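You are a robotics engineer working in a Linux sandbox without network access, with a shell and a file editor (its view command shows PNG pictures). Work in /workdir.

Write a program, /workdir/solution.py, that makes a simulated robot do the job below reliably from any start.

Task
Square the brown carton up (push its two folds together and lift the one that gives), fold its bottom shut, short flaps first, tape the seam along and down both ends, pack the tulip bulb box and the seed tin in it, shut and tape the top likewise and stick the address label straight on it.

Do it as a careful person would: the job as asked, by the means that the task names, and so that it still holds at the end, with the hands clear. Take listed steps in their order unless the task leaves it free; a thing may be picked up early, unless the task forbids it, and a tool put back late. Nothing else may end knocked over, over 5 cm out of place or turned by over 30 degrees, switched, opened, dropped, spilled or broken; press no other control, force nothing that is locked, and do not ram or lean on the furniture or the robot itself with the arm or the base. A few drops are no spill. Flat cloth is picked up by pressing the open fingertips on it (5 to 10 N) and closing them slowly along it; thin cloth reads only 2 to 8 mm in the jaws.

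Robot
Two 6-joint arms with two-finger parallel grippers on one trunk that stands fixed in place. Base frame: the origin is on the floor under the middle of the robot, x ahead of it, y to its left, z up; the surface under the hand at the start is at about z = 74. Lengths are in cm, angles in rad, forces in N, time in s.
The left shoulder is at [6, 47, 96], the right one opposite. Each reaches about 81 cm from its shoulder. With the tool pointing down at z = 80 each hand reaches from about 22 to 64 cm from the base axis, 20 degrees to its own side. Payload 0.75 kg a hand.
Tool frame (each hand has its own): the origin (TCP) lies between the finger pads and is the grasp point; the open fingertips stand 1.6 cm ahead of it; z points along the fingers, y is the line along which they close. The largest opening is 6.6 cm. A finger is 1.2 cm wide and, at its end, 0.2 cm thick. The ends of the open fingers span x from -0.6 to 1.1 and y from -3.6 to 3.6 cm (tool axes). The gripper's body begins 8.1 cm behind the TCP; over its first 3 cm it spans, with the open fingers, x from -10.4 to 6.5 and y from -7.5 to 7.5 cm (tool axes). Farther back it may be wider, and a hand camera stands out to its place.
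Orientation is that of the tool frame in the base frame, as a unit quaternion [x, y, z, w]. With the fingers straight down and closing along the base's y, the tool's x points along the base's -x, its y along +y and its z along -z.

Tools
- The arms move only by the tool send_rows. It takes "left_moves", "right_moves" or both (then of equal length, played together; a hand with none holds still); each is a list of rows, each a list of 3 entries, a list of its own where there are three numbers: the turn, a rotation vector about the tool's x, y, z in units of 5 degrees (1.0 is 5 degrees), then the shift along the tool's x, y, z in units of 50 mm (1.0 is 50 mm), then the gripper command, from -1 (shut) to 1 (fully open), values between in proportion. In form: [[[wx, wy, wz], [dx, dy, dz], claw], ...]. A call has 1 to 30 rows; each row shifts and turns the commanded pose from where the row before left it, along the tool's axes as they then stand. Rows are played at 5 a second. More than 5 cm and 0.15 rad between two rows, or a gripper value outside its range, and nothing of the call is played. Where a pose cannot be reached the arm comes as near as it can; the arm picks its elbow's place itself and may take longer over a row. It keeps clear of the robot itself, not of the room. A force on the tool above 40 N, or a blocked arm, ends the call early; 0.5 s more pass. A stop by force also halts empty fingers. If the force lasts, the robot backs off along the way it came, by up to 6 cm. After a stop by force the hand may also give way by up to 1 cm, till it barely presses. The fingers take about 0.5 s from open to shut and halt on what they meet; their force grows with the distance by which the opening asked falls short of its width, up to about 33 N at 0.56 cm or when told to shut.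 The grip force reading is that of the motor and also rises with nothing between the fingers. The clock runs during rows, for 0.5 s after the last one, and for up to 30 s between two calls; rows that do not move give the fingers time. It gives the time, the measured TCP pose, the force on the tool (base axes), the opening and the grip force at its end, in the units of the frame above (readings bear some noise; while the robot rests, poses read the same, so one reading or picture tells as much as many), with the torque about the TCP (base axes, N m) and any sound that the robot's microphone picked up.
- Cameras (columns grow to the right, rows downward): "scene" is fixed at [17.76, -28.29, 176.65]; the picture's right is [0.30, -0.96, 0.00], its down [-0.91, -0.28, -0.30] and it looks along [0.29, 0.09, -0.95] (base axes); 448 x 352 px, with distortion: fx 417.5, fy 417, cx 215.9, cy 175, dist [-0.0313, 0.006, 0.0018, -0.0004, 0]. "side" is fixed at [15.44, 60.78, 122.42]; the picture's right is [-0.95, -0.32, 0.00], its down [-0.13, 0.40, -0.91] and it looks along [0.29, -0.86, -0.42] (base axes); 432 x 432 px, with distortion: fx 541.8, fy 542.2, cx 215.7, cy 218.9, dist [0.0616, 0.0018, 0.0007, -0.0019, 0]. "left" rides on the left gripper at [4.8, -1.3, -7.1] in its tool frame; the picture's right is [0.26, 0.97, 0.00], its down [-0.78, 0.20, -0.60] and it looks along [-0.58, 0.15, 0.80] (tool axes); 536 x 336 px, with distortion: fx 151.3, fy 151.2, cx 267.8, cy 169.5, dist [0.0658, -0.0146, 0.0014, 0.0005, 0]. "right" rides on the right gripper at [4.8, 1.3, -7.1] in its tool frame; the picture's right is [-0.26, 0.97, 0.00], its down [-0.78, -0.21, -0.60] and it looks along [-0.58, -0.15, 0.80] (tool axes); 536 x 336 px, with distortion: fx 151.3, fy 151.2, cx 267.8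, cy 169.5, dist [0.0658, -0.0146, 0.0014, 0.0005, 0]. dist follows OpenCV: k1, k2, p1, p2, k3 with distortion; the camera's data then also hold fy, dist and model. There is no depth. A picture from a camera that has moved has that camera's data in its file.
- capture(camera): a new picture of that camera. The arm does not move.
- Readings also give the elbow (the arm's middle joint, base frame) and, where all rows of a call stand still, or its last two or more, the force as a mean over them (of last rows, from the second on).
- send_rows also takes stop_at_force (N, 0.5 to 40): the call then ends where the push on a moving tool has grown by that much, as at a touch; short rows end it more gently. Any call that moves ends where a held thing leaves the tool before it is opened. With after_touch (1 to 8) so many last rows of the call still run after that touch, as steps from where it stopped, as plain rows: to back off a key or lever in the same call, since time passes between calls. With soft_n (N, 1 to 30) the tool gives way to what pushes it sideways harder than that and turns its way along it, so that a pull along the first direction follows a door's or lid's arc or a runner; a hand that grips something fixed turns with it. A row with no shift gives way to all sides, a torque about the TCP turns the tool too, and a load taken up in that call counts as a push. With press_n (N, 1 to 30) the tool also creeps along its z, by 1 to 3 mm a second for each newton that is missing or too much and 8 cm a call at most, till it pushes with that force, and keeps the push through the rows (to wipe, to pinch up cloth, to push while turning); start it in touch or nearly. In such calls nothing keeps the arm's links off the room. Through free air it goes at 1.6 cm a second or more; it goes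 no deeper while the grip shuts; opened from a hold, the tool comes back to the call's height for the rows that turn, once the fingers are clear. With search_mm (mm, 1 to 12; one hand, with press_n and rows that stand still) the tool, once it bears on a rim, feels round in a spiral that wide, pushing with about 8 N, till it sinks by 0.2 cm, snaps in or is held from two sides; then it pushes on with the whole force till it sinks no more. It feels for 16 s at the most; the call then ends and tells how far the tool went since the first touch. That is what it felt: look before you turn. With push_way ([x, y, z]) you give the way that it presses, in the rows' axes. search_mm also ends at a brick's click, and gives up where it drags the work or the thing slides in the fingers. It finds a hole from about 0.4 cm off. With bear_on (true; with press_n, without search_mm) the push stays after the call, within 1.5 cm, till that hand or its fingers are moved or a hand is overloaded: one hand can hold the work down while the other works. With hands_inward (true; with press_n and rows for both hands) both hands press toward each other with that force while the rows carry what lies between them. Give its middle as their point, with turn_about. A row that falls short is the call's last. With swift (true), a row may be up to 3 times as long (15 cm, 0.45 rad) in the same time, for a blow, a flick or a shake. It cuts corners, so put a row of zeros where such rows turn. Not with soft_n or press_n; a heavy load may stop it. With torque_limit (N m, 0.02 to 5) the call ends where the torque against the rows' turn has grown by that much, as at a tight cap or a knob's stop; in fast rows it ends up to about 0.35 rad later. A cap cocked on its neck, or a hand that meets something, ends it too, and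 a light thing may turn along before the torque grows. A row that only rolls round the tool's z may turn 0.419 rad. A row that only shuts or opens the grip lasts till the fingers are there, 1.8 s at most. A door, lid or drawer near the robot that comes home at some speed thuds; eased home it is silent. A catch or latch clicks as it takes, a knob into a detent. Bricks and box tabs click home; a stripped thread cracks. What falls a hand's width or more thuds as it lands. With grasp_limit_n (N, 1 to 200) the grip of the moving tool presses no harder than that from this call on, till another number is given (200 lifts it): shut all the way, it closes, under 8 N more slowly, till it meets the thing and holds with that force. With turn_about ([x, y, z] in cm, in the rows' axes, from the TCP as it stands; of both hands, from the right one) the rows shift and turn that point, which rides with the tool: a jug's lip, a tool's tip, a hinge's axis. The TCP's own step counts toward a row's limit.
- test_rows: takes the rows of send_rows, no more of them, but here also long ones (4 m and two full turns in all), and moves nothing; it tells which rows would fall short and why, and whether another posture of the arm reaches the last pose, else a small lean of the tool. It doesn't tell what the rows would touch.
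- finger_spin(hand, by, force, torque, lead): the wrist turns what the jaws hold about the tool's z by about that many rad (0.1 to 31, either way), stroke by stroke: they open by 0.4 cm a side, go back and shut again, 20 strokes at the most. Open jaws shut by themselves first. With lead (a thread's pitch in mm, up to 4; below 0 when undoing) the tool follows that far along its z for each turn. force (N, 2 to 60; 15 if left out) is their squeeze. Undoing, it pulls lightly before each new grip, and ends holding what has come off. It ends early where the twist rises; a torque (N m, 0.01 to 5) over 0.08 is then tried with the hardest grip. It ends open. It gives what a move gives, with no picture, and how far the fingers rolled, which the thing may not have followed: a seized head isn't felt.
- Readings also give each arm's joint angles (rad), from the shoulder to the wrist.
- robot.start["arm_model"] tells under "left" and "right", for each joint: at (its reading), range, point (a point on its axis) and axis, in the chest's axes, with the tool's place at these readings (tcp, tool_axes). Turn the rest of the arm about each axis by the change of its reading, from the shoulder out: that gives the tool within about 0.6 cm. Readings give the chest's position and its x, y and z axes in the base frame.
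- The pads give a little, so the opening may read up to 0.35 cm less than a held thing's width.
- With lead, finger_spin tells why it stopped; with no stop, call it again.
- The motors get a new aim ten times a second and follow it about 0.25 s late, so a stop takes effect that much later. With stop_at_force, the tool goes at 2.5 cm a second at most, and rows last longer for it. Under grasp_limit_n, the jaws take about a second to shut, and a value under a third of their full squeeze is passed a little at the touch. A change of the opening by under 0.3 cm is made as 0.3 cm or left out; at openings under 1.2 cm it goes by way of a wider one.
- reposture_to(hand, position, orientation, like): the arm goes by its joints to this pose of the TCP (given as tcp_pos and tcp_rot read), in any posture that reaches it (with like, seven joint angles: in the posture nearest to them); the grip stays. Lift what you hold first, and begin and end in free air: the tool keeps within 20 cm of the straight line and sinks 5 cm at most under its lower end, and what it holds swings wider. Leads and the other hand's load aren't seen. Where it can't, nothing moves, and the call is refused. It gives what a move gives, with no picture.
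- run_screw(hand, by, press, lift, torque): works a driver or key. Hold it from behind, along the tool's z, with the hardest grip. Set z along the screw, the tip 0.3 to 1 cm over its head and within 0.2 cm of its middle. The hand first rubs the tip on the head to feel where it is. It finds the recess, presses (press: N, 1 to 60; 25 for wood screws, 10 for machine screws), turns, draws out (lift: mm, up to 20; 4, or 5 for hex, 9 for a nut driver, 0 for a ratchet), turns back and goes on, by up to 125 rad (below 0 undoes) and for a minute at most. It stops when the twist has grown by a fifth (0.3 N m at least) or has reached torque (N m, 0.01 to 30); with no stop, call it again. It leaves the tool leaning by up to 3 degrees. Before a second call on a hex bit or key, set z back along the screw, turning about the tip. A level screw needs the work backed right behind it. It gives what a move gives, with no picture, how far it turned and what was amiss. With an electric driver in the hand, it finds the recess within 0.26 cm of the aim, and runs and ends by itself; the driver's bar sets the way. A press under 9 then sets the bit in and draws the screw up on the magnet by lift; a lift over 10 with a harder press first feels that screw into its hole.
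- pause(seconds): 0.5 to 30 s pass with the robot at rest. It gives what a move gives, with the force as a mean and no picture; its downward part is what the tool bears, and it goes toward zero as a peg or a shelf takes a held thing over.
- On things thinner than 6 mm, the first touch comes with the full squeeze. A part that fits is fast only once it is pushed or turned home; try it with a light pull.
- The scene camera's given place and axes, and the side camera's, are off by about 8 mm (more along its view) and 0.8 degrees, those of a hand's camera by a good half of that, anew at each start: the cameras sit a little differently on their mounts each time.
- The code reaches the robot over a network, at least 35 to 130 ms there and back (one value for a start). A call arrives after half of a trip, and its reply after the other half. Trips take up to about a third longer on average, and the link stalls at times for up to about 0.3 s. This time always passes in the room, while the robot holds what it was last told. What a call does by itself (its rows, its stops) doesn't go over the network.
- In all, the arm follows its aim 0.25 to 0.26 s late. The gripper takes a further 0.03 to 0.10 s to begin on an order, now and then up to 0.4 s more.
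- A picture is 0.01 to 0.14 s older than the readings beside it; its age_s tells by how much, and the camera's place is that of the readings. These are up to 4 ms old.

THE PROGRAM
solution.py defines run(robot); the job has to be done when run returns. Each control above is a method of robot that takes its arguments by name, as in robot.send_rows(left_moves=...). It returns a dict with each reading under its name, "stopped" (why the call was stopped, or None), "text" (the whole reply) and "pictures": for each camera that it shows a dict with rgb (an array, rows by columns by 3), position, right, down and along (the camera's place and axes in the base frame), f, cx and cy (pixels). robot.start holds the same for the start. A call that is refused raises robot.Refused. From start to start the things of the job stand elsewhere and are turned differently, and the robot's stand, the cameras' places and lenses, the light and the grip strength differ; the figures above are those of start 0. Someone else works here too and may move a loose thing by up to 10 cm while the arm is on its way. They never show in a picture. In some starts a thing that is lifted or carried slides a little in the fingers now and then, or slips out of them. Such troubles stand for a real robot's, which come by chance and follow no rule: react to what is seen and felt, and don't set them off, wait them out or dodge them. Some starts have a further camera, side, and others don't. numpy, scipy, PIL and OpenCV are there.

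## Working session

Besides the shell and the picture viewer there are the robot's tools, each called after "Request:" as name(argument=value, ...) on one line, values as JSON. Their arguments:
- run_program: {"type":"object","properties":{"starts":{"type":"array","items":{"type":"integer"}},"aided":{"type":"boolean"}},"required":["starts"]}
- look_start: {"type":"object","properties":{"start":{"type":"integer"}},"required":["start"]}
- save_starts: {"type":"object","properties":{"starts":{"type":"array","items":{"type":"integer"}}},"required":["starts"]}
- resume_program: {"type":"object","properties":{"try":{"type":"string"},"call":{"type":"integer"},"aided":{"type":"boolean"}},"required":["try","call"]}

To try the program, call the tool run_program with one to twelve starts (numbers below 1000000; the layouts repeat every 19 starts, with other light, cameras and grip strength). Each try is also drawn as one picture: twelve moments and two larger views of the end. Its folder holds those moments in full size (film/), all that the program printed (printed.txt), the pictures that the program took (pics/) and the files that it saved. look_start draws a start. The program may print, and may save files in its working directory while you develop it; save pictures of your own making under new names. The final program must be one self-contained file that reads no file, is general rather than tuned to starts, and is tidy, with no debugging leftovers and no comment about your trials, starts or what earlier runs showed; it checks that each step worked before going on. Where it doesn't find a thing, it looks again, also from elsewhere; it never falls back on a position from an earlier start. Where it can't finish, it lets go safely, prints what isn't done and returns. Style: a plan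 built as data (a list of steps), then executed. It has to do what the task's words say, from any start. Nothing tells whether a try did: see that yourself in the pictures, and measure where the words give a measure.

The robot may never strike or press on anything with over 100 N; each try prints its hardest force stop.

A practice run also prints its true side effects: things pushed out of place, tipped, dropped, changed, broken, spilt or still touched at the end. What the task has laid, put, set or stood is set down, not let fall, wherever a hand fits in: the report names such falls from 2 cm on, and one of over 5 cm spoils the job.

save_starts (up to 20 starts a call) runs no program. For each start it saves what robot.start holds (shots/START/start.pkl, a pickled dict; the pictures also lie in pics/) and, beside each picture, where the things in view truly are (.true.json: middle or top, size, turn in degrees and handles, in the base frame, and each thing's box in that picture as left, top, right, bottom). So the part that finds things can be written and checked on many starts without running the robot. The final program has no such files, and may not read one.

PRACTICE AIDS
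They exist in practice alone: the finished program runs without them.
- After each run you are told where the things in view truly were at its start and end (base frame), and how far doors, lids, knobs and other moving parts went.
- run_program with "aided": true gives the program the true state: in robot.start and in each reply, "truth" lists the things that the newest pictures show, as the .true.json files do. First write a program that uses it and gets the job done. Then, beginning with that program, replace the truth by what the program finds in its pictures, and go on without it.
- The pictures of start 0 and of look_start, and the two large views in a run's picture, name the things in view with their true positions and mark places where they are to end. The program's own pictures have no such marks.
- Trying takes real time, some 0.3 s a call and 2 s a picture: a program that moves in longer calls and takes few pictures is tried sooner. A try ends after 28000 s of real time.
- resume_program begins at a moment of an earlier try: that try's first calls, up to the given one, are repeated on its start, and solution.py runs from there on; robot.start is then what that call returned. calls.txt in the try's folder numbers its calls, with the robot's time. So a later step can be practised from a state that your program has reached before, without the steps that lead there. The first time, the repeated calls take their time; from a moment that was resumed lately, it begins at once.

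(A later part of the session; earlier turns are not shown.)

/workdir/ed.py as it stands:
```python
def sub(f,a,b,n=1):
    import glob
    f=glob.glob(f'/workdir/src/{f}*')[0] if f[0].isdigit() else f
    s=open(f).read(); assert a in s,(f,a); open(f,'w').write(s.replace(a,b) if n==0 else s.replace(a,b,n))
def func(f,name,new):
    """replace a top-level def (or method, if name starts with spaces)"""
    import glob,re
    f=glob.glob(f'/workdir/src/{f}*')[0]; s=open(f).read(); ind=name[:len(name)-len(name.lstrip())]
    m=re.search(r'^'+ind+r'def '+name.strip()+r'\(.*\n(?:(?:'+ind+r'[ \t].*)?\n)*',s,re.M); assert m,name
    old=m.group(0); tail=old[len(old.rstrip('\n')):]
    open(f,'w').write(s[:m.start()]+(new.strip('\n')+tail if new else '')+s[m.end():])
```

```bash
cd /workdir && cat src/20_rig.py src/45_job.py
```

```text
# ---------------------------------------------------------------- moving the arms

PARK = {"left": vec(-0.35, -0.85, 2.25, 0, 1.55, -0.35), "right": vec(-0.8, -0.75, 2.15, 0, 1.55, -0.8)}


def grip_for(width):
    return width / 3.3 - 1


class Arm:
    """One arm: what calibration found out about it, and what it was last told."""

    def __init__(self, hand, reading):
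        self.hand = hand
        self.offset = np.zeros(6)  # true joint angles less their readings
        self.base = np.zeros(3)  # shift of the whole arm
        self.mount = np.zeros(6)  # shift and turn of its camera, in the camera's axes
        self.grip = 1.0
        self.push = np.zeros(3)  # force that the tool is to exert
        self.adrift = True  # in a posture that straight moves may not get out of
        self.bear()
        self.restart(reading)

    def bear(self, weight=0, centre=0 * Z, lever=0 * Z):
        """Note what the hand holds: its weight, and where that and the push act in the tool's frame."""
        self.weight, self.centre, self.lever = weight, centre, lever

    def restart(self, reading):
        """Take up from where the arm has come to rest."""
        self.read(reading)
        self.goal, self.sent = self.q.copy(), forward(self.hand, self.q)
        self.drag, self.trim = np.zeros(6), np.zeros(6)
        self.unsure = True  # of the pose that the robot counts its rows from

    def read(self, reading):
        self.q = np.delete(reading[self.hand + "_joint angles"], 2) * JOINT_SIGN[self.hand]
        self.force, self.moment = vec(*reading[self.hand + "_ft_force"]), 100 * vec(*reading[self.hand + "_moment"])
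        self.width, self.squeeze = reading[self.hand + "_gripper_width"], reading[self.hand + "_finger_force"]

    def true(self, q):
        return shifted(forward(self.hand, q + self.offset), self.base)

    @property
    def pose(self):
        return self.true(self.q)

    @property
    def target(self):
        return self.true(self.goal)

    @property
    def parked(self):
        return np.abs(self.goal - PARK[self.hand]).max() < 0.05

    def solve(self, pose, near):
        q = inverse(self.hand, shifted(pose, -self.base), near + self.offset)
        return None if q is None else q - self.offset

    def leeway(self, q, path):
        """The least room to the joint limits along a path begun in posture q."""
        least = room(q)
        for a, b in zip(path, path[1:]):
            count = int(max(vec(*gap(a, b)) / (3, 0.1))) + 1
            for i in range(1, count + 1):
                before, q = q, self.solve(between(a, b, i / count), q)
                if q is None:
                    return -9.0
                least = min(least, room(q), 0.6 - np.abs(q - before).max())
        return least

    def posture(self, path):
        """The leeway and joint angles of the best posture to begin a path in."""
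        options = [q - self.offset for q in postures(self.hand, shifted(path[0], -self.base))]
        rated = [(self.leeway(q, path), q) for q in options]
        return max(rated, key=lambda r: min(r[0], 0.15) - 0.01 * np.abs(r[1] - self.goal).sum(), default=(-9.0, None))

    def capped(self, push):
        """As much of a push as the soft arm can exert without counting as blocked."""
        lever, lag = jacobian(self.hand, self.goal)[:3], (self.target.p - self.pose.p) @ unit(push)
        return push * np.clip((4.6 - lag) / norm(lever @ (lever.T @ push / 100 / STIFFNESS)), 0, 1)

    def order(self, goal):
        """The pose to command so that the joints get to goal, given friction and the push."""
        self.drag = np.clip(self.drag + (goal - self.goal) / FRICTION.clip(rad(0.2)), -1, 1)
        self.goal = goal
        p, R = forward(self.hand, goal)
        wrench = sum(np.r_[force, skew(R @ at) @ force] for force, at in ((self.push, self.lever), (self.weight * Z, self.centre)))
        levers = jacobian(self.hand, goal)
        q = goal - SAG + FRICTION * self.drag + self.trim + levers.T @ wrench / 100 / STIFFNESS
        if q[1] > JOINT_HIGH[1]:  # the elbow lowers the hand where the shoulder cannot
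            q[2] += (q[1] - JOINT_HIGH[1]) * levers[2, 1] / levers[2, 2]
        return forward(self.hand, np.clip(q, JOINT_LOW + 0.005, JOINT_HIGH - 0.005))

    def row(self, pose, grip):
        before = self.sent
        self.sent = pose = between(before, pose, 1 / max(1, *vec(*gap(before, pose)) / (4.95, 0.149)))
        spin, shift = rotvec(before.R.T @ pose.R), before.R.T @ (pose.p - before.p)
        return [(spin / rad(5)).tolist(), (shift / 5).tolist(), float(np.clip(grip, -1, 1))]


class Rig:
    """Moves both arms through true poses."""

    def __init__(self, robot):
        self.robot = robot
        self.arms = {hand: Arm(hand, robot.start) for hand in HANDS}
        self.left, self.right = self.arms.values()
        self.heard, self.moves = "", 0

    def note(self, reading, hands):
        """Take in a reply. A stop makes the measured pose the commanded one, also for a resting hand."""
        self.moves += 1
        self.heard += " ".join(re.findall(r"heard: (.*)", reading["text"])) + " "
        resting = {hand: forward(hand, arm.q) for hand, arm in self.arms.items() if hand not in hands}
        for arm in self.arms.values():
            arm.read(reading)
        if reading["stopped"]:
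            for hand in hands:
                self.arms[hand].restart(reading)
            for hand, pose in resting.items():
                self.arms[hand].sent, self.arms[hand].unsure = pose, True
                self.stay(hand)
            raise Stopped(reading["stopped"])

    def send(self, orders, **options):
        """Command equally long lists of (pose, grip); take up again after a row that fell a little short."""
        done, count, misses = 0, min(map(len, orders.values())), 0
        while done < count:
            batch = {hand: orders[hand][done:done + 30] for hand in orders}
            moves = {hand + "_moves": [self.arms[hand].row(*order) for order in batch[hand]] for hand in batch}
            reading = self.robot.send_rows(**moves, **options)
            self.note(reading, batch)
            short = re.findall(r"(left|right) hand out of reach.*?row (\d+)", reading["text"])
            played = min([int(row) for _, row in short] + [30, count - done])
            for hand in batch if short else ():
                self.arms[hand].sent = batch[hand][played - 1][0]
            for hand, _ in short:
                self.arms[hand].sent, self.arms[hand].adrift = forward(hand, self.arms[hand].q), True
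            done, misses = done + played, misses + bool(short)
            if misses > 4 or any(gap(self.arms[hand].sent, batch[hand][played - 1][0])[0] > 4 for hand, _ in short):
                for arm in map(self.arms.get, batch):
                    arm.goal = arm.q.copy()
                raise Stopped(f"the {short[0][0]} hand fell short")

    def play(self, tracks, hold=0, push=None, grip=None, **options):
        """Play equally long lists of joint angles, changing over to the given pushes and grips on the way."""
        arms = [self.arms[hand] for hand in tracks]
        orders, count = {arm.hand: [(arm.sent, arm.grip)] for arm in arms}, len(tracks[arms[0].hand])
        for i in range(count):
            for arm in arms:
                arm.push = arm.push + ((push or {}).get(arm.hand, arm.push) - arm.push) / (count - i)
                arm.grip = arm.grip + ((grip or {}).get(arm.hand, arm.grip) - arm.grip) / (count - i)
            stride = max(np.abs(tracks[arm.hand][i] - arm.goal).max() for arm in arms)
            legs = [(orders[arm.hand][-1][0], arm.order(tracks[arm.hand][i])) for arm in arms]
            parts = int(max(stride / 0.25, *[max(vec(*gap(*leg)) / (4.9, 0.147)) for leg in legs])) + 1
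            for arm, leg in zip(arms, legs):
                orders[arm.hand] += [(between(*leg, (k + 1) / parts), arm.grip) for k in range(parts)]
        self.send({hand: rows[1:] + rows[-1:] * hold for hand, rows in orders.items()}, **options)

    def move(self, step=3.0, swing=0.11, left=None, right=None, **options):
        """Go straight through a pose or list of poses, by step cm and swing rad a row at most."""
        paths = {hand: [self.arms[hand].target] + ([path] if isinstance(path, Pose) else list(path))
                 for hand, path in zip(HANDS, (left, right)) if path is not None}
        tracks = {hand: [self.arms[hand].goal] for hand in paths}
        for i in range(min(map(len, paths.values())) - 1):
            count = int(max(max(vec(*gap(*path[i:i + 2])) / (step, swing)) for path in paths.values()) + 0.999)
            for hand, path in paths.items():
                for k in range(max(count, 1)):
                    q = self.arms[hand].solve(between(*path[i:i + 2], (k + 1) / max(count, 1)), tracks[hand][-1])
                    if room(q) < -0.16:
                        raise Trouble(f"the {hand} hand cannot reach {path[i + 1].p.round()}")
                    tracks[hand].append(q)
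        self.play({hand: track[1:] for hand, track in tracks.items()}, **options)

    def swing(self, **goals):
        """Go by the joints to these angles."""
        tracks = {}
        for hand, q in goals.items():
            arm = self.arms[hand]
            arm.trim = np.zeros(6)
            if arm.adrift or q[4] * arm.goal[4] < 0:
                self.reposture(arm, q)
            else:
                tracks[hand] = (arm.goal, q)
        if tracks:
            count = 1
            for hand, (a, b) in tracks.items():
                way = [forward(hand, q) for q in np.linspace(a, b, 9)]
                need = [8 * max(vec(*gap(*leg)) / (4.4, 0.135)) for leg in zip(way, way[1:])]
                count = max(count, int(max(*need, np.abs(b - a).max() / 0.2)) + 1)
            self.play({hand: np.linspace(a, b, count + 1)[1:] for hand, (a, b) in tracks.items()})

    def reposture(self, arm, q):
        """Have the robot find a way to these joint angles; where it finds none, go halfway with the wrist as it is."""
        for _ in range(4):
            goal, pose = arm.goal, arm.order(q)
            try:
                reading = self.robot.reposture_to(
                    hand=arm.hand, position=pose.p.tolist(), orientation=Rotation.from_matrix(pose.R).as_quat().tolist(),
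                    like=np.insert(q * JOINT_SIGN[arm.hand], 2, 0).tolist())
            except self.robot.Refused:
                arm.goal = goal
                self.play({arm.hand: np.linspace(goal, raised(arm.hand, np.r_[(goal + q)[:3] / 2, goal[3:]], 110), 6)[1:]})
            else:
                arm.sent, arm.adrift, arm.unsure = pose, False, False
                return self.note(reading, [arm.hand])
        raise Trouble(f"the {arm.hand} arm cannot change its posture")

    def fly(self, **paths):
        """Go by the joints to the first pose of each path, in a posture that can follow the rest."""
        goals = {}
        for hand, path in paths.items():
            path = [path] if isinstance(path, Pose) else list(path)
            leeway, goals[hand] = self.arms[hand].posture(path)
            if leeway < -0.16:
                raise Trouble(f"the {hand} hand cannot work at {path[0].p.round()}")
        self.vault(**goals)

    def vault(self, **goals):
        """Go to these joint angles by way of a safe height."""
        for stage in ({hand: raised(hand, self.arms[hand].goal) for hand in goals},
                      {hand: raised(hand, q) for hand, q in goals.items()}, goals):
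            self.swing(**{hand: q for hand, q in stage.items() if np.abs(q - self.arms[hand].goal).max() > 0.03})

    def park(self, *hands):
        self.vault(**{hand: PARK[hand] for hand in hands or HANDS})
        for hand in hands or HANDS:
            if self.arms[hand].unsure:
                self.reposture(self.arms[hand], PARK[hand])

    def touch(self, hand, goal, force=5):
        """Feel the way toward goal; tell whether the tool met something."""
        try:
            self.move(step=0.25, stop_at_force=force, **{hand: goal})
        except Stopped:
            return True
        return False

    def stay(self, *hands, rows=1, **options):
        self.play({hand: [self.arms[hand].goal] * rows for hand in hands}, **options)

    def press(self, rows=2, **pushes):
        self.stay(*pushes, rows=rows, push=pushes)

    def jaws(self, rows=3, limit=None, **grips):
        for hand, grip in grips.items():
            self.arms[hand].grip = grip
        self.stay(*grips, rows=rows, **({} if limit is None else {"grasp_limit_n": limit}))

    def settle(self, *hands, within=0.15, tries=3):
        """In free air, take out what friction has left of the last move."""
        for _ in range(tries):
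            off = [hand for hand in hands if gap(self.arms[hand].pose, self.arms[hand].target)[0] > within]
            if not off:
                return
            for arm in map(self.arms.get, off):
                error = arm.goal - arm.q
                way = np.where(np.abs(error) > rad(0.08), np.sign(error), 0)
                arm.drag = np.where(way != 0, way, arm.drag)
                arm.trim = np.clip(arm.trim + 0.8 * error * np.abs(way), -rad(1.5), rad(1.5))
            self.stay(*off, rows=2)


# ---------------------------------------------------------------- finding the things

LOOKOUT = {"left": tip(vec(24, 14, 108), aim(-25, 78)), "right": tip(vec(26, -38, 108), aim(0, 78))}
ALL_ROUND = range(-180, 180, 10)
# Angles of an end's flaps: near, far, left and right.
OPEN, CREASED, STRAINED, AJAR, SHUT = (0, 0, 0, 0), (0, 0, 53, 53), (0, 12, 80, 80), (5, 50, 85, 85), (90, 90, 90, 90)
GUN_RESTS = (0, 0), (175, 0), (90, -7), (-90, 48), (-90, 27), (-90, -20), (0, 20), (180, 20)  # its roll and dip
HELD = 34, 0, 0.2, 0.5, 0, 0  # how the gun mostly hangs in the pinch


def held_pose(angle, along, across, up, roll, yaw):
    """The gun in the tool's frame, swung by angle from the fingers' line."""
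    R = turn(Y, angle - 90) @ rot(rad(vec(roll, 0, yaw)))
    return Pose(R @ vec(along, across, up), R)


class Job:
    """The robot and what is known of the things on its table."""

    def __init__(self, robot):
        self.rig = Rig(robot)
        self.eyes = Eyes(self.rig)
        self.attempt = 0  # of the step at hand
        self.table = self.leaflet = self.label = self.gun = None
        self.flat, self.angle = None, 0  # the lying carton's left fold, and how far it is raised
        self.box, self.flaps = None, OPEN  # the middle of the standing carton's upper creases, and the flaps there
        self.shear = 0  # how far it is out of square
        self.gun_roll = self.gun_dip = 0  # the roll is 90 where the gun has fallen on edge, 180 on its other side
        self.held, self.slant = None, 0  # the gun in the right hand, and its angle to the fingers
        self.holding = None  # how the left hand holds the flaps down
        self.items, self.filled = {}, 0  # where the items are, and how much of the carton's floor they cover
        self.places = {}  # where the carton is to be for each stage, and where the gun belongs
        self.label_skew = 0  # of the fingers that hold the label

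    def look_out(self, hand):
        """A picture from a hand that is raised over the table."""
        self.rig.arms[hand].grip = 1
        self.rig.fly(**{hand: LOOKOUT[hand]})
        self.rig.stay(hand, rows=2)
        picture = self.eyes.look(hand)
        self.rig.park(hand)
        return picture

    def find(self, name, seek, needed, lookouts=HANDS):
        for hand in (None, *lookouts):
            picture = self.look_out(hand) if hand else self.eyes.look()
            place, extras, match = seek(picture)
            self.report(name, place, extras, match, picture)
            if match >= needed:
                return place, extras
        raise Trouble(f"the {name} is not to be seen")

    def fixtures(self, with_gun=True):
        return [STAND, MOUNT, *self.leaflet, *feeder_blocks(self.label), *(gun_blocks(self.gun) if with_gun else ())]

    def clearance(self, points, aim_at=None):
        """The gap between points and all things but the one that is aimed at."""
        blocks = self.fixtures(aim_at is not self.gun)
        blocks += [item_block(item, place) for item, place in self.items.items() if item is not aim_at]
        above = 20 if self.holding else FLAP * (self.flaps != SHUT)
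        blocks += [box_block(self.box, above)] if self.box not in (None, aim_at) else []
        return min(block.distance(points).min() for block in blocks)

    def find_table(self):
        """The table's outline, and the leaflet that leans at its back."""
        picture, grid = self.eyes.look(), floor_grid()
        wood = morph(morph(is_green(picture.sample(picture.log, grid)), cv2.MORPH_CLOSE, 3), cv2.MORPH_OPEN, 7)
        if wood.sum() * CELL**2 < 1500:
            raise Trouble("the table is not to be seen")
        self.table = ConvexHull(grid[wood, :2]).equations
        pale = (picture.sample(picture.shades["pale"], grid) > 0) & (self.inland(grid) > 0)
        for block in feeder_blocks(self.label):
            pale &= block.distance(grid, level=True) > 5
        sheet, self.leaflet = largest(morph(pale, cv2.MORPH_CLOSE, 3)), []
        if sheet.sum() * CELL**2 > 130:
            middle, (s, t), yaw = cv2.minAreaRect(grid[sheet, :2].astype(np.float32))
            self.leaflet = [Block(Place(vec(*middle, TABLE) + 0.5 * z * X, yaw), both_ways(s / 2), both_ways(t / 2), (0, z + 4))
                            for z in (0, 4, 8, 12)]

    def inland(self, points):
        """How far within the table's outline points lie."""
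        return -(points[..., :2] @ self.table[:, :2].T + self.table[:, 2]).max(-1)

    def at_box(self, points):
        return box_block(self.box).distance(points, level=True) < 2 if self.box else False

    def find_label(self):
        self.label, _ = self.find("label", lambda picture: locate(
            [picture], label_shape, search(picture, feeder_shape(), LABEL_LEVEL, ALL_ROUND, self.at_box)), 0.55)

    def find_gun(self):
        """One view is enough for a gun that lies where it belongs; it takes two to tell how a fallen one rests."""
        def shape(*rest):
            return gun_shape(gun_rest(*rest))

        def guesses(view, rest):
            first = search(view, shape(*rest)[:2], TABLE, ALL_ROUND, self.at_box)
            return first, search(view, shape(*rest)[:2], TABLE, ALL_ROUND, self.at_box, first.p)

        def fitted(views, rests, give):
            return best_fit(locate(views, shape, guess, rest, (3, 3, 10, give, give))
                            for view, rest in product(views, rests) for guess in guesses(view, rest))

        def seek(picture):
            pictures.append(picture)
            place, rest, match = fitted([picture], GUN_RESTS[:1], 0.01)
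            if not home or match > 0.55 and norm(place.p - home.p) < 4:
                return place, rest, match
            return fitted(pictures, GUN_RESTS, 4) if len(pictures) > 1 else (place, rest, 0)

        pictures, home = [], self.places and self.places["gun"].moved(z=TABLE - GUN_LEVEL)
        place, (roll, dip) = self.find("tape gun", seek, 0.4, ["right"])
        self.gun, self.gun_roll, self.gun_dip = place.moved(*gun_rest(roll, dip).p), 90 * round(abs(roll) / 90), dip

    @property
    def gun_at_home(self):
        home = self.places["gun"]
        return self.gun_roll == 0 and norm(self.gun.at(9) - home.at(9)) < 4 and abs(wrap(self.gun.yaw - home.yaw)) < 20

    def seek_item(self, picture, item):
        near = [(block, 7) for block in self.leaflet] + [(block, 1) for block in feeder_blocks(self.label)]
        near += [(item_block(TULIPS, self.items[TULIPS]), 1)] if item == TIN else []

        def barred(points):
            return np.any([self.inland(points) < -1, *[block.distance(points, level=True) < by for block, by in near]], 0)

        guesses = [search(picture, item_shape(item), TABLE, range(0, 180, 10) if item.oblong else [0], barred)]
        guesses += [self.items[item]] if item in self.items else []
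        return best_fit(locate([picture], lambda: item_shape(item), guess) for guess in guesses)

    def find_item(self, item):
        self.items[item], _ = self.find(item.name, lambda picture: self.seek_item(picture, item), 0.6)
        return self.items[item]

    def confirm_item(self, item):
        """Make sure, from the left hand just over it, that an item is still where it was seen."""
        picture, place = self.eyes.look("left"), self.items[item]
        seen, _, match = locate([picture], lambda: item_shape(item), place)
        self.report(item.name, seen, (), match, picture)
        if match < 0.65 or norm(seen.p - place.p) > 0.9 or item.oblong and abs(seen.yaw - place.yaw) > 8:
            raise Trouble(f"the {item.name} has been moved")

    def cover(self, shade, place, *halves):
        """How much of a level rectangle shows a shade, and how much does not."""
        picture, points = self.eyes.look(), place.world(cuboid(*[np.arange(-half, half, CELL) for half in halves], 0))
        shown = picture.sample(picture.shades[shade], points[None]) > 0.5
        self.trace("floor", shown.sum() * CELL**2, (~shown).sum() * CELL**2)
        return shown.sum() * CELL**2, (~shown).sum() * CELL**2

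    def find_lying_carton(self):
        """From above, raised walls can look like a shifted carton; so they are also seen from the left."""
        angles, aside = ((2,), []) if self.angle < 8 else ((2, 15, 23, 33, 48, 68, 87, 105), [self.look_out("left")])

        def merit(found):
            place, (angle,), match = found
            return match - (min(0.03 * norm(place.p - self.flat.p) + 0.003 * abs(angle - self.angle), 0.15) if self.flat else 0)

        def seek(picture):
            return max((locate([picture, *aside], tube_shape, search(picture, tube_shape(angle), TABLE, range(-135, -39, 5)),
                               [angle], (3, 3, 10, min(angle / 2, 6))) for angle in angles), key=merit)

        self.flat, (self.angle,) = self.find("lying carton", seek, 0.6)

    def seek_box(self, picture, near, flaps):
        """Fit the standing carton near a place; failing that, where the most card shows, turned ever further."""
        level, shut = near.p[2], flaps == SHUT
        loose = level == ON_FLAPS and not shut
        bends = [0.1] * 4 if shut else (20 if flaps == AJAR else 1.5, 5 + flaps[1], 3, 3)
        grid = floor_grid((TABLE + level + FLAP * (not shut)) / 2)
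        card = (picture.sample(picture.shades["card"], grid) > 0) & (self.inland(grid) > -8)
        outline = largest(morph(ndimage.binary_fill_holes(card), cv2.MORPH_OPEN, 8))
        middle = (*grid[outline, :2].mean(0), level) if outline.any() else near.p

        def fitted(guess, shear=0):
            return locate([picture], lambda *x: box_shape(level, *x), guess, (shear, *flaps, 0, 0), (2, 2, 8, 1 + 7 * loose, *bends, 0.12, 0.12))

        fits = [fitted(near)] + [fitted(Place(middle, near.yaw + by)) for by in (0, -25, 25)]
        if best_fit(fits)[-1] < 0.7:
            fits += [fitted(Place(middle, near.yaw + by), 15 * loose) for by in range(-80, 81, 20)]
        return best_fit(fits)

    def find_box(self, near, flaps, lookouts=HANDS):
        self.box, (self.shear, *_) = self.find(
            "standing carton", lambda picture: self.seek_box(picture, near, flaps), 0.5 if flaps == SHUT else 0.6, lookouts)
        self.flaps = flaps

    def find_gun_in_hand(self):
        """See how far the gun has swung in the pinch, from above and from between the left fingers."""
        tool, pictures = self.rig.right.pose, [self.eyes.look(), self.eyes.look("left")]
        shape = gun_shape() + [("card", cuboid((21, 24.3), (-2.2, -2), (-2.4, 2.4)))]

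        def model(x):
            held = held_pose(*x)
            return [(shade, (corners @ held.R.T + held.p) @ tool.R.T + tool.p) for shade, corners in shape]

        x, match = best_fit(fit(pictures, model, vec(angle, *HELD[1:]), (8, 0.5, 0.2, 0.3, 1.5, 1.5)) for angle in range(20, 70, 8))
        self.report("held", None, x, match, pictures[0])
        if match < 0.08:
            raise Trouble("the tape gun is not to be seen in the hand")
        self.hold_gun(held_pose(*x))

    def hold_gun(self, held):
        self.held = held
        self.slant = deg(np.arctan2(held.R[0, 0], held.R[2, 0]))
        self.rig.right.bear(GUN_WEIGHT, *[held.p + held.R @ point for point in (GUN_CENTRE, ROLLER)])
```

```bash
cd /workdir; cat src/60_close.py; cat lg.sh; cat runs/127_start145/printed.txt
```

```text
# ---------------------------------------------------------------- folding an end shut

def beside_flap(angle, radius, off):
    """How far inward and up from its crease a point lies that is off the outside of a bent flap."""
    return radius * sin(angle) - off * cos(angle), radius * cos(angle) + off * sin(angle)


def at_short_flap(box, side, angle, az, pitch, off=0.4, up=0):
    inward, z = beside_flap(angle, np.interp(angle, (30, 75, 135, 160), (6.3, 4.0, 3.5, 3.3)), off)
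    return box.tool(side * (LONG - inward), 0, z - 0.4 + up, 90 + 90 * side + az, pitch, 90 * side)


def at_far_flap(box, angle, off=0.5, back=0):
    inward, z = beside_flap(angle, np.interp(angle, (30, 90), (6.2, 5.5)), off)
    flat = np.interp(angle, (30, 85), (0, 1))  # at first, the finger's shank keeps off the flap's corner
    pose = box.tool(-5.2 - back, WIDE - inward, z, 14 * flat - 41, 26, -13 * flat)
    return shifted(pose, 3.4 * pose.R[:, 1])


def across_seam(box):
    return box.tool(6.6, -1, 0.4, -35, 28)


def round_gun(box):
    return box.tool(5.5, 9.5, 0.4, -18, 28)


def beside_seam(box):
    pose = box.tool(1, 5.7, 0.4, -42, 28)
    return shifted(pose, -box.way(np.clip(stretch("left", pose) - 57.5, 0, 4)))


def crease_short_flaps(job):
    """Fold both short flaps in at once, so that the pushes cancel; the spread fingertips keep the walls square."""
    rig, box = job.rig, job.box

    def hand(side, angle, off=0.5, up=0):
        inward, z = beside_flap(angle, np.interp(angle, (60, 96), (6.2, 4.6)), off)
        return box.tool(side * (LONG - inward), 0, z - 0.4 + up, 90 + 90 * side, 60)

    def go(*stages, push=0, **options):
        rig.move(left=[hand(-1, *stage) for stage in stages], right=[hand(1, *stage) for stage in stages],
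                 push={"left": box.way(push), "right": box.way(-push)}, **options)

    rig.left.grip = rig.right.grip = 1
    rig.fly(**{name: [hand(side, 0, 3, 8), hand(side, 0, 2), hand(side, 96)] for name, side in zip(HANDS, (-1, 1))})
    go((0, 2))
    rig.settle(*HANDS)
    go((0, 0.8), step=1.3)
    go((16,), push=3, step=1)
    go((32,), (48,), push=2.5, step=1)
    job.trace("box")
    go((64,), (80,), (96,), step=1, hold=5)
    job.trace("box")
    go((60, 1), (40, 2.5, 2), (0, 4, 10), step=2)


def pin_short_flaps(job):
    """Overbend the right short flap, hold the left one, and wedge the right fingers between their tips."""
    rig, box = job.rig, job.box

    def left(angle, off=0.4, up=0):
        return at_short_flap(box, -1, angle, -25, np.interp(angle, (45, 100), (20, 25)), off, up)

    def right(angle, off=0.4, up=0):
        return at_short_flap(box, 1, angle, 0, np.interp(angle, (110, 150), (60, 78)), off, up)

    def wedge(z, roll=-90, s=0):
        return box.tool(s, -3.9, z, 180, 90, roll)

    def level():
        """The wedge with the flaps level: the narrower the jaws, the farther up the tapered fingers the flaps are."""
        return wedge(max(rig.right.width - 6.55, -2.45))

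    def spread(z):
        """Open the jaws between the flaps' tips till they stall or the flaps lift the hand; give their width."""
        rig.jaws(right=grip_for(3.6))
        rig.move(right=wedge(z), step=1)
        rig.settle("right")
        height = rig.right.pose.p[2]
        for width in np.arange(3.92, 6.6, 0.32):
            before = rig.right.width
            rig.jaws(rows=1, right=grip_for(width))
            if rig.right.width - before < 0.17 or rig.right.pose.p[2] > height + 0.3:
                break
        job.trace("az", z, width, rig.right.width, rig.right.pose.p[2] - height)
        return rig.right.width

    over = [wedge(9, 90, 5), wedge(9, 0, 5), wedge(9, -90, 5), wedge(5), wedge(2)]
    rig.left.grip = rig.right.grip = -1
    rig.fly(left=[left(45, 1, 8), left(100), at_far_flap(box, 0, 2.5, 12), at_far_flap(box, 90), across_seam(box), beside_seam(box)],
            right=[right(45, 1, 10), right(150), *over, wedge(-2)])
    rig.move(left=left(40, 1, 1), right=right(40, 1, 1))
    rig.settle(*HANDS, within=0.25)
    angles = range(60, 151, 15)
    rig.move(step=1, hold=15, push={"left": -7 * Z},
             left=[left(min(angle, 100)) for angle in angles], right=[right(angle) for angle in angles])
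    rig.move(left=left(82), push={"left": -3 * Z})
    rig.move(right=[right(120), right(90, 1.5), right(70, 2, 1), *over], swing=0.14)
    rig.settle("right")
    expect(spread(-0.3) < 5.6 or spread(-1.1) < 5.9, "the fingers did not catch the short flaps")
    width = rig.right.width
    rig.jaws(rows=1, right=grip_for(width - 0.35))
    rig.jaws(rows=1, right=grip_for(width + 0.08))
    rig.move(right=level(), step=0.5, hold=1, push={"right": -4 * Z})
    for _ in range(3):
        above = rig.right.pose.p[2] - level().p[2]
        if above > 0.15:
            rig.move(right=shifted(rig.right.target, -min(above, 0.5) * Z), hold=1)
    rig.move(right=level())
    expect(rig.right.pose.p[2] < level().p[2] + 0.8, "the short flaps did not go down")
    rig.move(left=[left(80, 1.2), shifted(left(80, 1.7), box.way(-8))], push={"left": 0 * Z})


def fold_far_flap(job):
    """One left finger folds the far long flap; the other then hooks the far wall."""
    rig, box = job.rig, job.box

    def lag():
        return box.R.T @ (rig.left.pose.p - rig.left.target.p)

    rig.move(left=[at_far_flap(box, 0, off, back) for off, back in ((2.5, 12), (2.5, 3), (2, 0))], grip={"left": 1})
    rig.settle("left")
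    rig.move(left=at_far_flap(box, 0))
    job.flaps = STRAINED
    for angle in (20, 45, 70, 90):
        rig.move(left=at_far_flap(box, angle), right=rig.right.target, step=0.7,
                 push={"left": -9 * box.way(0, cos(angle), sin(angle)), "right": box.way(0, 5 * cos(angle), -4)})
        if lag()[1] > 0.9:  # a short flap that stands too high is in the way
            sink = np.clip(box.local(tip_of(rig.right.pose))[2] - max(rig.right.width - 7, -2.7), 0, 0.45)
            job.trace("az", angle, lag(), sink)
            rig.move(right=shifted(rig.right.target, -sink * Z), hold=4)
        if norm(lag()) > 2.8 or angle >= 70 and (norm(lag()) > 2 or lag()[2] < -1):
            rig.move(left=rig.left.pose, step=1, push={"left": 0 * Z})
            rig.move(left=shifted(rig.left.target, box.way(-4, 0, 8)), step=1.5)
            raise Trouble("the far flap did not fold")
    job.flaps = AJAR
    rig.press(left=-13 * Z)
    rig.jaws(rows=2, right=-0.5)
    rig.move(right=[shifted(rig.right.target, box.way(*by)) for by in ((0, 0, 2), (0, -0.5, 5), (8, 0, 14))],
             step=1.5, push={"right": 0 * Z})


def catch_far_flap(job):
    """Press the folded far flap down again."""
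    rig, way = job.rig, [at_far_flap(job.box, angle) for angle in (20, 45, 70, 90)]
    rig.left.grip = 1
    rig.fly(left=[shifted(way[0], 6 * Z), *way, across_seam(job.box), beside_seam(job.box)])
    rig.move(left=way, step=1, push={"left": -5 * Z})
    rig.press(left=-13 * Z)


def fold_near_flap(job, force):
    rig, box = job.rig, job.box

    def right(angle, off=0.4):
        inward, z = beside_flap(angle, np.interp(angle, (10, 90), (6.5, 4.5)), off)
        return box.tool(0, inward + 3.3 - WIDE, z, 180, 55)

    rig.right.grip = 1
    rig.fly(right=[shifted(right(0, 2), box.way(2, 0, 10)), right(0, 2), right(90)])
    rig.move(right=right(0, 2))
    rig.settle("right")
    rig.move(right=right(0))
    hook = rig.left.target
    for angle in (20, 45, 70, 90):
        rig.move(left=hook, right=right(angle), step=0.7,
                 push={"left": box.way(0, -1.2 * force * cos(angle), -13), "right": force * box.way(0, cos(angle), -sin(angle))})
    rig.press(right=-14 * Z)


def shift_hold(rig, hand, way, force, grip=1):
    """Lift a hand off the carton, take it over the poses of way, and press it down at the last."""
    rig.press(rows=1, **{hand: 0 * Z})
    rig.move(grip={hand: grip}, **{hand: [shifted(pose, 2.3 * Z) for pose in (rig.arms[hand].target, *way)]})
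    rig.settle(hand, within=0.25)
    rig.move(step=1, **{hand: way[-1]})
    rig.press(rows=3, **{hand: -force * Z})


def hand_over_flaps(job):
    """Hand over hand, till the left fingers hold both flaps near the right end."""
    rig, box = job.rig, job.box
    shift_hold(rig, "left", [box.tool(-6, 0, 0.4, -25, 26)], 15)
    shift_hold(rig, "right", [box.tool(9.7, 0.6, 0.4, 180, 50)], 14)
    shift_hold(rig, "left", [across_seam(box)], 20)
    rig.move(right=[shifted(rig.right.target, box.way(*by)) for by in ((0, 0, 2), (8, 0, 14))], push={"right": 0 * Z})
#!/bin/bash
# lg.sh RUNDIR first [last] : log of steps first..last
awk -v a="$2" -v b="${3:-99}" '/## [0-9]+ /{match($0,/## [0-9]+/); n=substr($0,RSTART+3,RLENGTH-3)+0} n>=a&&n<=b' runs/$1*/log.txt | sed 's/brown carton//; s/  */ /g; s/; the commanded pose.*//' | awk '$0!=p{print}{p=$0}' | cut -c1-${W:-190}
Trouble with 'fold the bottom's far long flap': the far flap did not fold
Trouble with 'fold the bottom's far long flap': the far flap did not fold
Trouble with 'fold the bottom's far long flap': the far flap did not fold
Trouble with 'fold the bottom's far long flap': the far flap did not fold
Not done: fold the bottom's far long flap; fold the bottom's near long flap; take the tape gun; tape the bottom; put the tape gun back; turn the carton over; pack the tulip bulb box; pack the seed tin; slide the carton to where both arms reach it; fold the top's short flaps; fold the top's far long flap; fold the top's near long flap; take the tape gun again; tape the top; put the tape gun back again; make room at the label feeder; peel the label off the feeder; stick the label on
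```

```bash
cd /workdir && W=190 ./lg.sh 129_start159 9 10 | head -70; cat t63.py
```

```text
## 9 fold the bottom's far long flap
 see standing carton (36.8,-11.3,-61) [ 1.9 0. -2.5 53. 53. -0. 0.2] m=0.82 #231 | wall [-0.3 -7.7 -5.2] -0.7
 az -0.3 5.2 4.93 -0.2
 l tip [29.4 1.8 93.7] err [0.11 0.1 0.48] [-0.3 -0.3 -0.2] F [ 3. -5. -3.] w 0.0
 r tip [ 33.4 -13.2 89.4] err [-0.13 -0.02 -0.55] [-0.2 0.5 -0.4] F [-1. -0. 1.] w 4.91
 frontB=-9 leftB=101 leftW=89 rightB=112 c=[ 36.4 -11.4 88.2] yaw=-60 ez=0.17 a=[ 0.08 -0.15 -0.99]
 az 70 [-0.04 2.41 1.42] 0.0
Trouble with 'fold the bottom's far long flap': the far flap did not fold
## 9 fold the bottom's far long flap
 see standing carton (35.3,-11.7,-62) [ 2.1 -0. 6.6 80. 80. -0. 0.2] m=0.93 #274 | wall [-0.4 -7.3 -5.2] 0.5
 az -0.3 5.52 5.11 -0.14
 l tip [28.1 1.5 93.7] err [ 0.36 -0.5 0.46] [-0.4 -0.2 -0.1] F [ 2. -4. -1.] w 0.0
 r tip [ 31.9 -13.6 90.1] err [ 0.05 0.1 -0.13] [-0.1 0.2 -0.9] F [2. 0. 4.] w 4.91
 backB=17 frontB=-9 leftB=89 leftW=89 rightB=96 c=[ 35.3 -11.2 86.6] yaw=-62 ez=0.00 a=[ 0. 0. -1.]
 l tip [38. -5.7 91.6] err [-0.03 0.27 0.09] [-0.1 1.7 0.9] F [ 0. -0. 9.] w 6.6
 r tip [ 35.7 -20.6 104.1] err [-0. 0.22 0.54] [ 0. -0. 0.] F [-0. 1. -2.] w 1.65
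 backB=90 frontB=-9 leftB=90 leftW=89 rightB=90 c=[ 35. -11.2 86.6] yaw=-60 ez=0.00 a=[ 0. 0. -1.]
== 10 call 315 t 534
## 10 fold the bottom's near long flap
 l tip [38. -5.7 91.6] err [-0.39 0. 0.13] [-0.1 1.2 0.5] F [ 0. -1. 6.] w 6.6
 r tip [ 35.4 -11.7 92.1] err [0.24 0.14 0.16] [ 0.2 -0.1 -0.9] F [-0. -1. 18.] w 6.55
 backB=90 frontB=90 frontT=4 leftB=90 leftW=89 rightB=90 c=[ 34.8 -11.4 86.6] yaw=-60 ez=0.00 a=[ 0. 0. -1.]
 see standing carton (35.3,-11.2,-60) [ 0.7 90. 90. 90. 90. -0. 0.2] m=0.94 #346 | backB=90 frontB=90 leftB=90 leftW=89 rightB=90 c=[ 34.9 -11.3 86.6] yaw=-60 ez=0.00 a=[ 0. 0. -1.] wall [-0
== 11 call 346 t 575
import re,glob,sys
for f in sorted(sum([glob.glob(f'runs/{r}_*/log.txt') for r in sys.argv[1:]],[])):
    L=open(f).read().split('\n'); st=None
    for i,l in enumerate(L):
        if l.startswith('## '): st=int(l.split()[1]); first=True
        if st in(9,19) and l.startswith(' r tip') and first:
            w=float(l.split()[-1])
            if w<3: continue
            first=False
            v=[[float(x) for x in g.split()] for g in re.findall(r'\[([^\]]*)\]',l)]
            lev=91.75 if st==9 else 84.4; k='B' if st==9 else 'T'
            fl=[re.search(n+k+r'=(-?\d+)',L[i+1]) for n in('left','right')]
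            rest=[]
            for m in L[i+2:]:
                if m.startswith(('## ','==')): break
                rest.append(m)
            fail=[re.sub(' +',' ',m)[:30] for m in rest if 'Trouble' in m or ' az ' in m]
            print(f[5:-8],st,f'aim {v[0][2]-lev:.1f} z {v[0][2]+v[1][2]-lev:.1f} Fz {v[3][2]:.0f} w {w}',[m and int(m.group(1)) for m in fl],'FAIL' if any('Trou' in m for m in fail) else '', [m for m in fail if 'az' in m] or '')
```

```bash
cd /workdir && cat dev.py | head -150; cat e2.py; cat e.py; cat mk.py
```

```text
# ---------------- development harness (not part of the final program)
import warnings; warnings.simplefilter("ignore")
import os,pickle,base64,zlib,time,traceback,io
np.set_printoptions(suppress=True,precision=2,linewidth=200)
_print=print
MOCK=bool(os.environ.get('MOCK')); TRACE=set(); LOG=[]
def log(*a,end='\n'): LOG.append(' '.join(map(str,a))+end); MOCK and _print(*a,end=end)
def flush():
    if not MOCK: open('log.txt','w').write(''.join(LOG))
class Proxy:
    def __init__(s,robot,n=0): s.r=robot; s.n=n; s.start=robot.start; s.Refused=robot.Refused; s.truth={}; s.all={}; s.t=0; s.pics=0; s.note(robot.start)
    def note(s,r):
        if isinstance(r.get('truth'),list) and r['truth']: s.truth={t['name']:t for t in r['truth']}; s.all.update(s.truth)
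        if 'left_tcp_pos' in r: s.last=r; s.t=r.get('t',0)
    def __getattr__(s,k):
        if k.startswith('__') or k=='r': raise AttributeError(k)
        def f(**kw):
            s.n+=1
            try: r=getattr(s.r,k)(**kw)
            except s.Refused as e: log('  REFUSED',s.n,k,kw.get('hand'),np.round(s.last[kw['hand']+'_joint angles'],2) if 'hand' in kw else '',np.round(kw.get('like',0),2),e); raise
            s.note(r); s.pics+=k=='capture'
            ex=[l[:200] for l in r.get('text','').split('\n') if l.strip() and 'stops so far' not in l and not l.startswith(('t:','left_','right_','left joints','right joints','chest ','truth','picture'))] if k!='capture' else []
            if ex and not MOCK: log('  [',s.n,ex,']') if 'heard' not in ex[0] or len(ex)>1 else log(ex[0][7:].upper(),end=' ')
            return r
        return f
    def __getstate__(s): return {'n':s.n,'all':s.all,'last':{k:v for k,v in s.last.items() if k!='pictures'}}
Eyes.__getstate__=lambda s:{**s.__dict__,'latest':{}}
class _P(pickle.Pickler):
    def persistent_id(s,o):
        if isinstance(o,(type,type(log))) and globals().get(o.__name__) is o and o.__module__==__name__: return o.__name__
class _U(pickle.Unpickler):
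    def persistent_load(s,n): return globals()[n]
def ck(job,name):
    if not MOCK: f=io.BytesIO(); _P(f).dump(job); open(f'ck_{name}.bin','wb').write(zlib.compress(f.getvalue()))
    log(f'== {name} call {job.rig.robot.n} t {job.rig.robot.t:.0f}'); flush()
def restore(robot):
    job=_U(io.BytesIO(zlib.decompress(base64.b64decode(SAVED)))).load(); old=job.rig.robot.__dict__
    if MOCK: robot.load(old['last'],old['all'],{h:a.sent for h,a in job.rig.arms.items()})
    job.rig.robot=Proxy(robot,old['n']); job.rig.robot.all={**old['all'],**job.rig.robot.all}; job.rig.robot.last=old['last']; job.rig.heard=''; job.__dict__.setdefault('holding',False); job.places.setdefault('gun',job.gun); [a.__dict__.setdefault('unsure',False) for a in job.rig.arms.values()]; return job
def show(job,*hands,tag=''):
    for h in hands:
        a=job.rig.arms[h]; p,t=a.pose,a.target
        log(f' {tag}{h[0]} tip',tip_of(t).round(1),'err',(tip_of(p)-tip_of(t)).round(2),deg(rotvec(p.R@t.R.T)).round(1),'F',a.force.round(0),'w',a.width)
def tbox(T):
    T={k[13:]:v for k,v in T.items() if k.startswith('brown carton')}
    ax=lambda **S:unit(sum(s*vec(*T[n.replace('_',' ')]['axis']) for n,s in S.items() if n.replace('_',' ') in T))
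    a=ax(left_wall=-1,right_wall=-1,back_wall=-1)
    e=ax(front_bottom_flap=-1,back_bottom_flap=1,front_top_flap=1,back_top_flap=-1)
    u=ax(left_bottom_flap=1,right_bottom_flap=-1,left_top_flap=-1,right_top_flap=1)
    c=np.mean([vec(*T[n]['centre'])+d for n,d in (('left wall',10.68*e),('right wall',-10.68*e),('back wall',-7.68*u),('',7.68*u)) if n in T],0)
    e=unit(e-a*(a@e)); return c,np.column_stack([e,a,np.cross(e,a)]),deg(np.arccos(e@u))
def describe(T):
    s=' '.join(f"{n[13:].replace(' wall','W').replace(' bottom flap','B').replace(' top flap','T')}={t['now']:.0f}" for n,t in sorted(T.items()) if "now" in t and (abs(t["now"])>2.5 or "wall" in n) and n[13:] not in ("back wall","right wall"))
    try: c,R,th=tbox(T); s+=f" c={c.round(1)} yaw={wrap(azimuth(R[:,0])+90,180)-90:.0f} ez={R[2,0]:.2f} a={R[:,1].round(2)}"
    except Exception: pass
    return s
def state(job,*cams,tag=''):
    r=job.rig.robot; T={}
    for c in cams or ('scene',): r.truth={}; r.capture(camera=c); T.update(r.truth)
    r.truth=T; log('   ',tag,describe(T)); return T
def gun_pose(job,cam='right'):
    r=job.rig.robot
    if cam: r.capture(camera=cam)
    g=r.all['red tape gun']; P=job.rig.right.pose; h=vec(*g['handles'][0]); d=vec(*g['centre'])-h
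    w=unit(np.cross(d,P.R[:,1])); u=turn(w,-deg(np.arctan2(1.8,9.35)))@unit(d); G=np.column_stack([u,np.cross(w,u),w]); return Pose(P.R.T@(h-P.p),P.R.T@G)
pl=lambda p:f"({p.p[0]:.1f},{p.p[1]:.1f},{p.yaw:.0f})"
def report(job,name,place,extras,match,picture):
    r=job.rig.robot; T=r.truth; s=f"   see {name} {pl(place) if place else ''} {np.round(extras,1) if len(extras) else ''} m={match:.2f} #{r.n}"
    try:
        if name=='held': h=gun_pose(job,None); s+=f" true {deg(np.arctan2(h.R[0,0],h.R[2,0])):.1f} {(h.R.T@h.p).round(1)} roller err {(held_pose(*extras).p+held_pose(*extras).R@ROLLER-h.p-h.R@ROLLER).round(1)}"
        elif 'carton' in name:
            s+=' | '+describe(T); w=T['brown carton']
            if name[0]=='l': s+=f" front err {(place.at(LONG)-w['centre'])[:2].round(1)} {wrap(place.yaw-w['yaw'],90):.1f}"
            else: l=place.local(vec(*w['centre'])); s+=f" wall {l.round(1)} {wrap(place.yaw-w['yaw'],180):.1f}"
        else:
            t=T[{'label':'address label','tape gun':'red tape gun'}.get(name,name)]; c=t['handles'][0] if name=='tape gun' else t['centre']
            s+=f" err {(place.p-c)[:2].round(1)} {wrap(place.yaw-t['yaw'],90):.0f}"
    except Exception as e: pass
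    log(s)
Job.report=report
def trace(job,k,*a):
    arm=job.rig.right; box=job.box; r=job.rig.robot
    if k=='step':
        if a[0]>FIRST: ck(job,str(a[0])); globals()['FIRST']=a[0]
        log('##',a[0],PLAN[a[0]].what)
        if MOCK: r.r.step=a[0]
        return
    if k=='places': log('   places',{n:pl(p) for n,p in job.places.items()},'from',pl(job.flat),'leaflet',[(pl(b.place),b.half.round()) for b in job.leaflet[:1]]); return
    if k in('misfit','floor','az','pinch'): log('  ',k,*[np.round(x,{'misfit':0,'az':2}.get(k,1)) for x in a]); return
    if MOCK: return
    if k=='hands': show(job,*HANDS); return
    aided=bool(r.all) and k in TRACE
    if k=='roller':
        f=lambda P:box.local(P.p+P.R@arm.lever).round(1); s=''
        if aided: h=gun_pose(job); P=arm.pose; G=box.R.T@P.R@h.R; s=f"true {box.local(P.p+P.R@(h.p+h.R@ROLLER)).round(1)} lean {deg(np.arctan2(G[0,0],-G[2,0])):.0f}"
        log('  ',f(arm.target),f(arm.pose),(box.R.T@arm.force).round(),arm.width,s,'Mz',round(-100*arm.pose.R[:,2]@r.last['right_moment']))
        if 'slide' in TRACE:
            L=job.rig.left; r.truth={}; r.capture(camera='scene'); T=r.truth; s=''
            try: c,R,th=tbox(T); s=f"box {box.local(c).round(1)} yaw {wrap(azimuth(R[:,0])-box.yaw,180):.0f} ez {R[2,0]:.2f} "+' '.join(f"{n[13]}{n.split()[-2][0].upper()}{t['now']:.0f}" for n,t in sorted(T.items()) if 'flap' in n and 'now' in t)
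            except Exception: pass
            log('        L',box.local(tip_of(L.pose)).round(1),(box.R.T@L.force).round(),s)
            job.rolls=getattr(job,'rolls',0)+1
            if job.rolls==globals().get('ROLLS'): raise KeyError('enough')
        return
    if k=='item': show(job,'left')
    if not aided: return
    if k in('box','tube'): show(job,*HANDS); state(job,'scene')
    if k=='label': r.capture(camera='scene'); l=r.all['address label']; log('   label',box.local(vec(*l['centre'])).round(1),round(wrap(l['yaw']+90-box.yaw)),l['tilt'],l['foot_top_z'])
    if k=='item': r.capture(camera='left'); t=r.all[a[0].name]; log('    item',t['centre'],t['yaw'],t['tilt'],box and box.local(vec(*t['centre'])).round(1))
    if k=='gun': r.capture(camera='right'); g=r.all['red tape gun']; log('  gun',g['handles'][0],g['yaw'],g['tilt'],g['foot_top_z']); show(job,'right')
Job.trace=trace

def go(robot,first=0,last=99,job=None):
    global print
    job=job or (restore(robot) if 'SAVED' in globals() else Job(Proxy(robot))); globals()['JOB']=job
    if MOCK: robot.job=job
    def print(*a): log(*a); MOCK or _print(*a)
    try:
        globals()['FIRST']=first
        n=carry_out(job,PLAN[:last],first)
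        if n: print('GAVE UP at',PLAN.index(n[0]))
        else: ck(job,str(len(PLAN[:last])))
    except Exception as e:
        if MOCK: raise
        print('CRASH',repr(e)[:200]); log(traceback.format_exc())
    flush(); return job
DATA=[]
def _note(s,r,hands,o=Rig.note):
    if not MOCK and not r['stopped']:
        for h in hands:
            a=s.arms[h]; q=np.delete(r[h+'_joint angles'],2)*JOINT_SIGN[h]; c=inverse(h,a.sent,q)
            if c is not None: DATA.append(np.r_[FIRST,s.robot.n,h=='right',q,c,a.goal,r[h+'_ft_force'],r[h+'_moment'],a.push,a.lever,a.weight*a.centre])
    return o(s,r,hands)
Rig.note=_note
_flush=flush
def flush():
    _flush()
    if not MOCK: np.save('data.npy',np.array(DATA))
def trace_both(job,tag):
    b=job.box; r=job.rig.robot; r.truth={}; r.capture(camera='scene'); T=r.truth; s=''
    try: c,R,th=tbox(T); s=f"box {b.local(c).round(1)} yaw {wrap(azimuth(R[:,0])-b.yaw,180):.0f} tilt {deg(b.R.T@R[:,1])[:2].round()} th {th:.0f} "+' '.join(f"{n[13]}{n.split()[-2][0].upper()}{t['now']:.0f}" for n,t in sorted(T.items()) if 'flap' in n and 'now' in t and abs(t['now'])>2)
    except Exception: pass
    log(tag,*[f"{b.local(tip_of(a.pose)).round(1)} F{(-b.R.T@a.force).round()}" for a in job.rig.arms.values()],job.rig.right.width,job.rig.right.squeeze,s)
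TRACE={'box'}
def run(robot): go(robot,19,21)
TRACE={'tube','box','gun','label','roller'}
def run(robot):
    go(robot)
# mk.py EXP [N... | RUN:CK] : build solution.py from src/*.py + dev.py + EXP; dry-run it
import sys,glob,base64,subprocess,os
s=''.join(open(f).read() for f in sorted(glob.glob('src/[0-8]*.py')))+open('dev.py').read(); a=sys.argv[2:]
if a and ':' in a[0]:
    r,c=a[0].split(':'); d=(glob.glob(f'runs/{r}') or glob.glob(f'runs/{int(r):03d}_*'))[0]
    s+=f"SAVED={base64.b64encode(open(f'{d}/ck_{c}.bin','rb').read())!r}\n"
    print(os.path.basename(d),[l for l in open(d+'/log.txt') if f'== {c} ' in l][-1:]); a=[str(int(d.split('start')[-1])%19)]
open('solution.py','w').write(s+open(sys.argv[1]).read())
if a: subprocess.run(['python3','mock2.py',*a])
```

```bash
cd /workdir && ls runs/127_start145 runs/128_start145 | head -60; grep "== CK" runs/128_start145/log.txt; grep -n "capture" runs/127_start145/calls.txt | tail -14 | cut -c1-120
```

```text
runs/127_start145:
calls.txt
film
film.png
pics
printed.txt
solution.py

runs/128_start145:
calls.txt
ck_1.bin
ck_10.bin
ck_11.bin
ck_12.bin
ck_13.bin
ck_14.bin
ck_2.bin
ck_3.bin
ck_4.bin
ck_5.bin
ck_6.bin
ck_7.bin
ck_8.bin
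ck_9.bin
data.npy
film
film.png
log.txt
pics
printed.txt
solution.py
118:118 195.4 s capture
150:150 249.3 s capture
153:153 253.1 s capture
157:157 258.6 s capture
160:160 262.3 s capture
187:187 316.9 s capture
190:190 320.6 s capture
194:194 326.1 s capture
197:197 330.0 s capture
216:216 366.6 s capture
230:230 390.7 s capture
278:278 471.3 s capture
318:318 542.4 s capture
354:354 610.0 s capture
```

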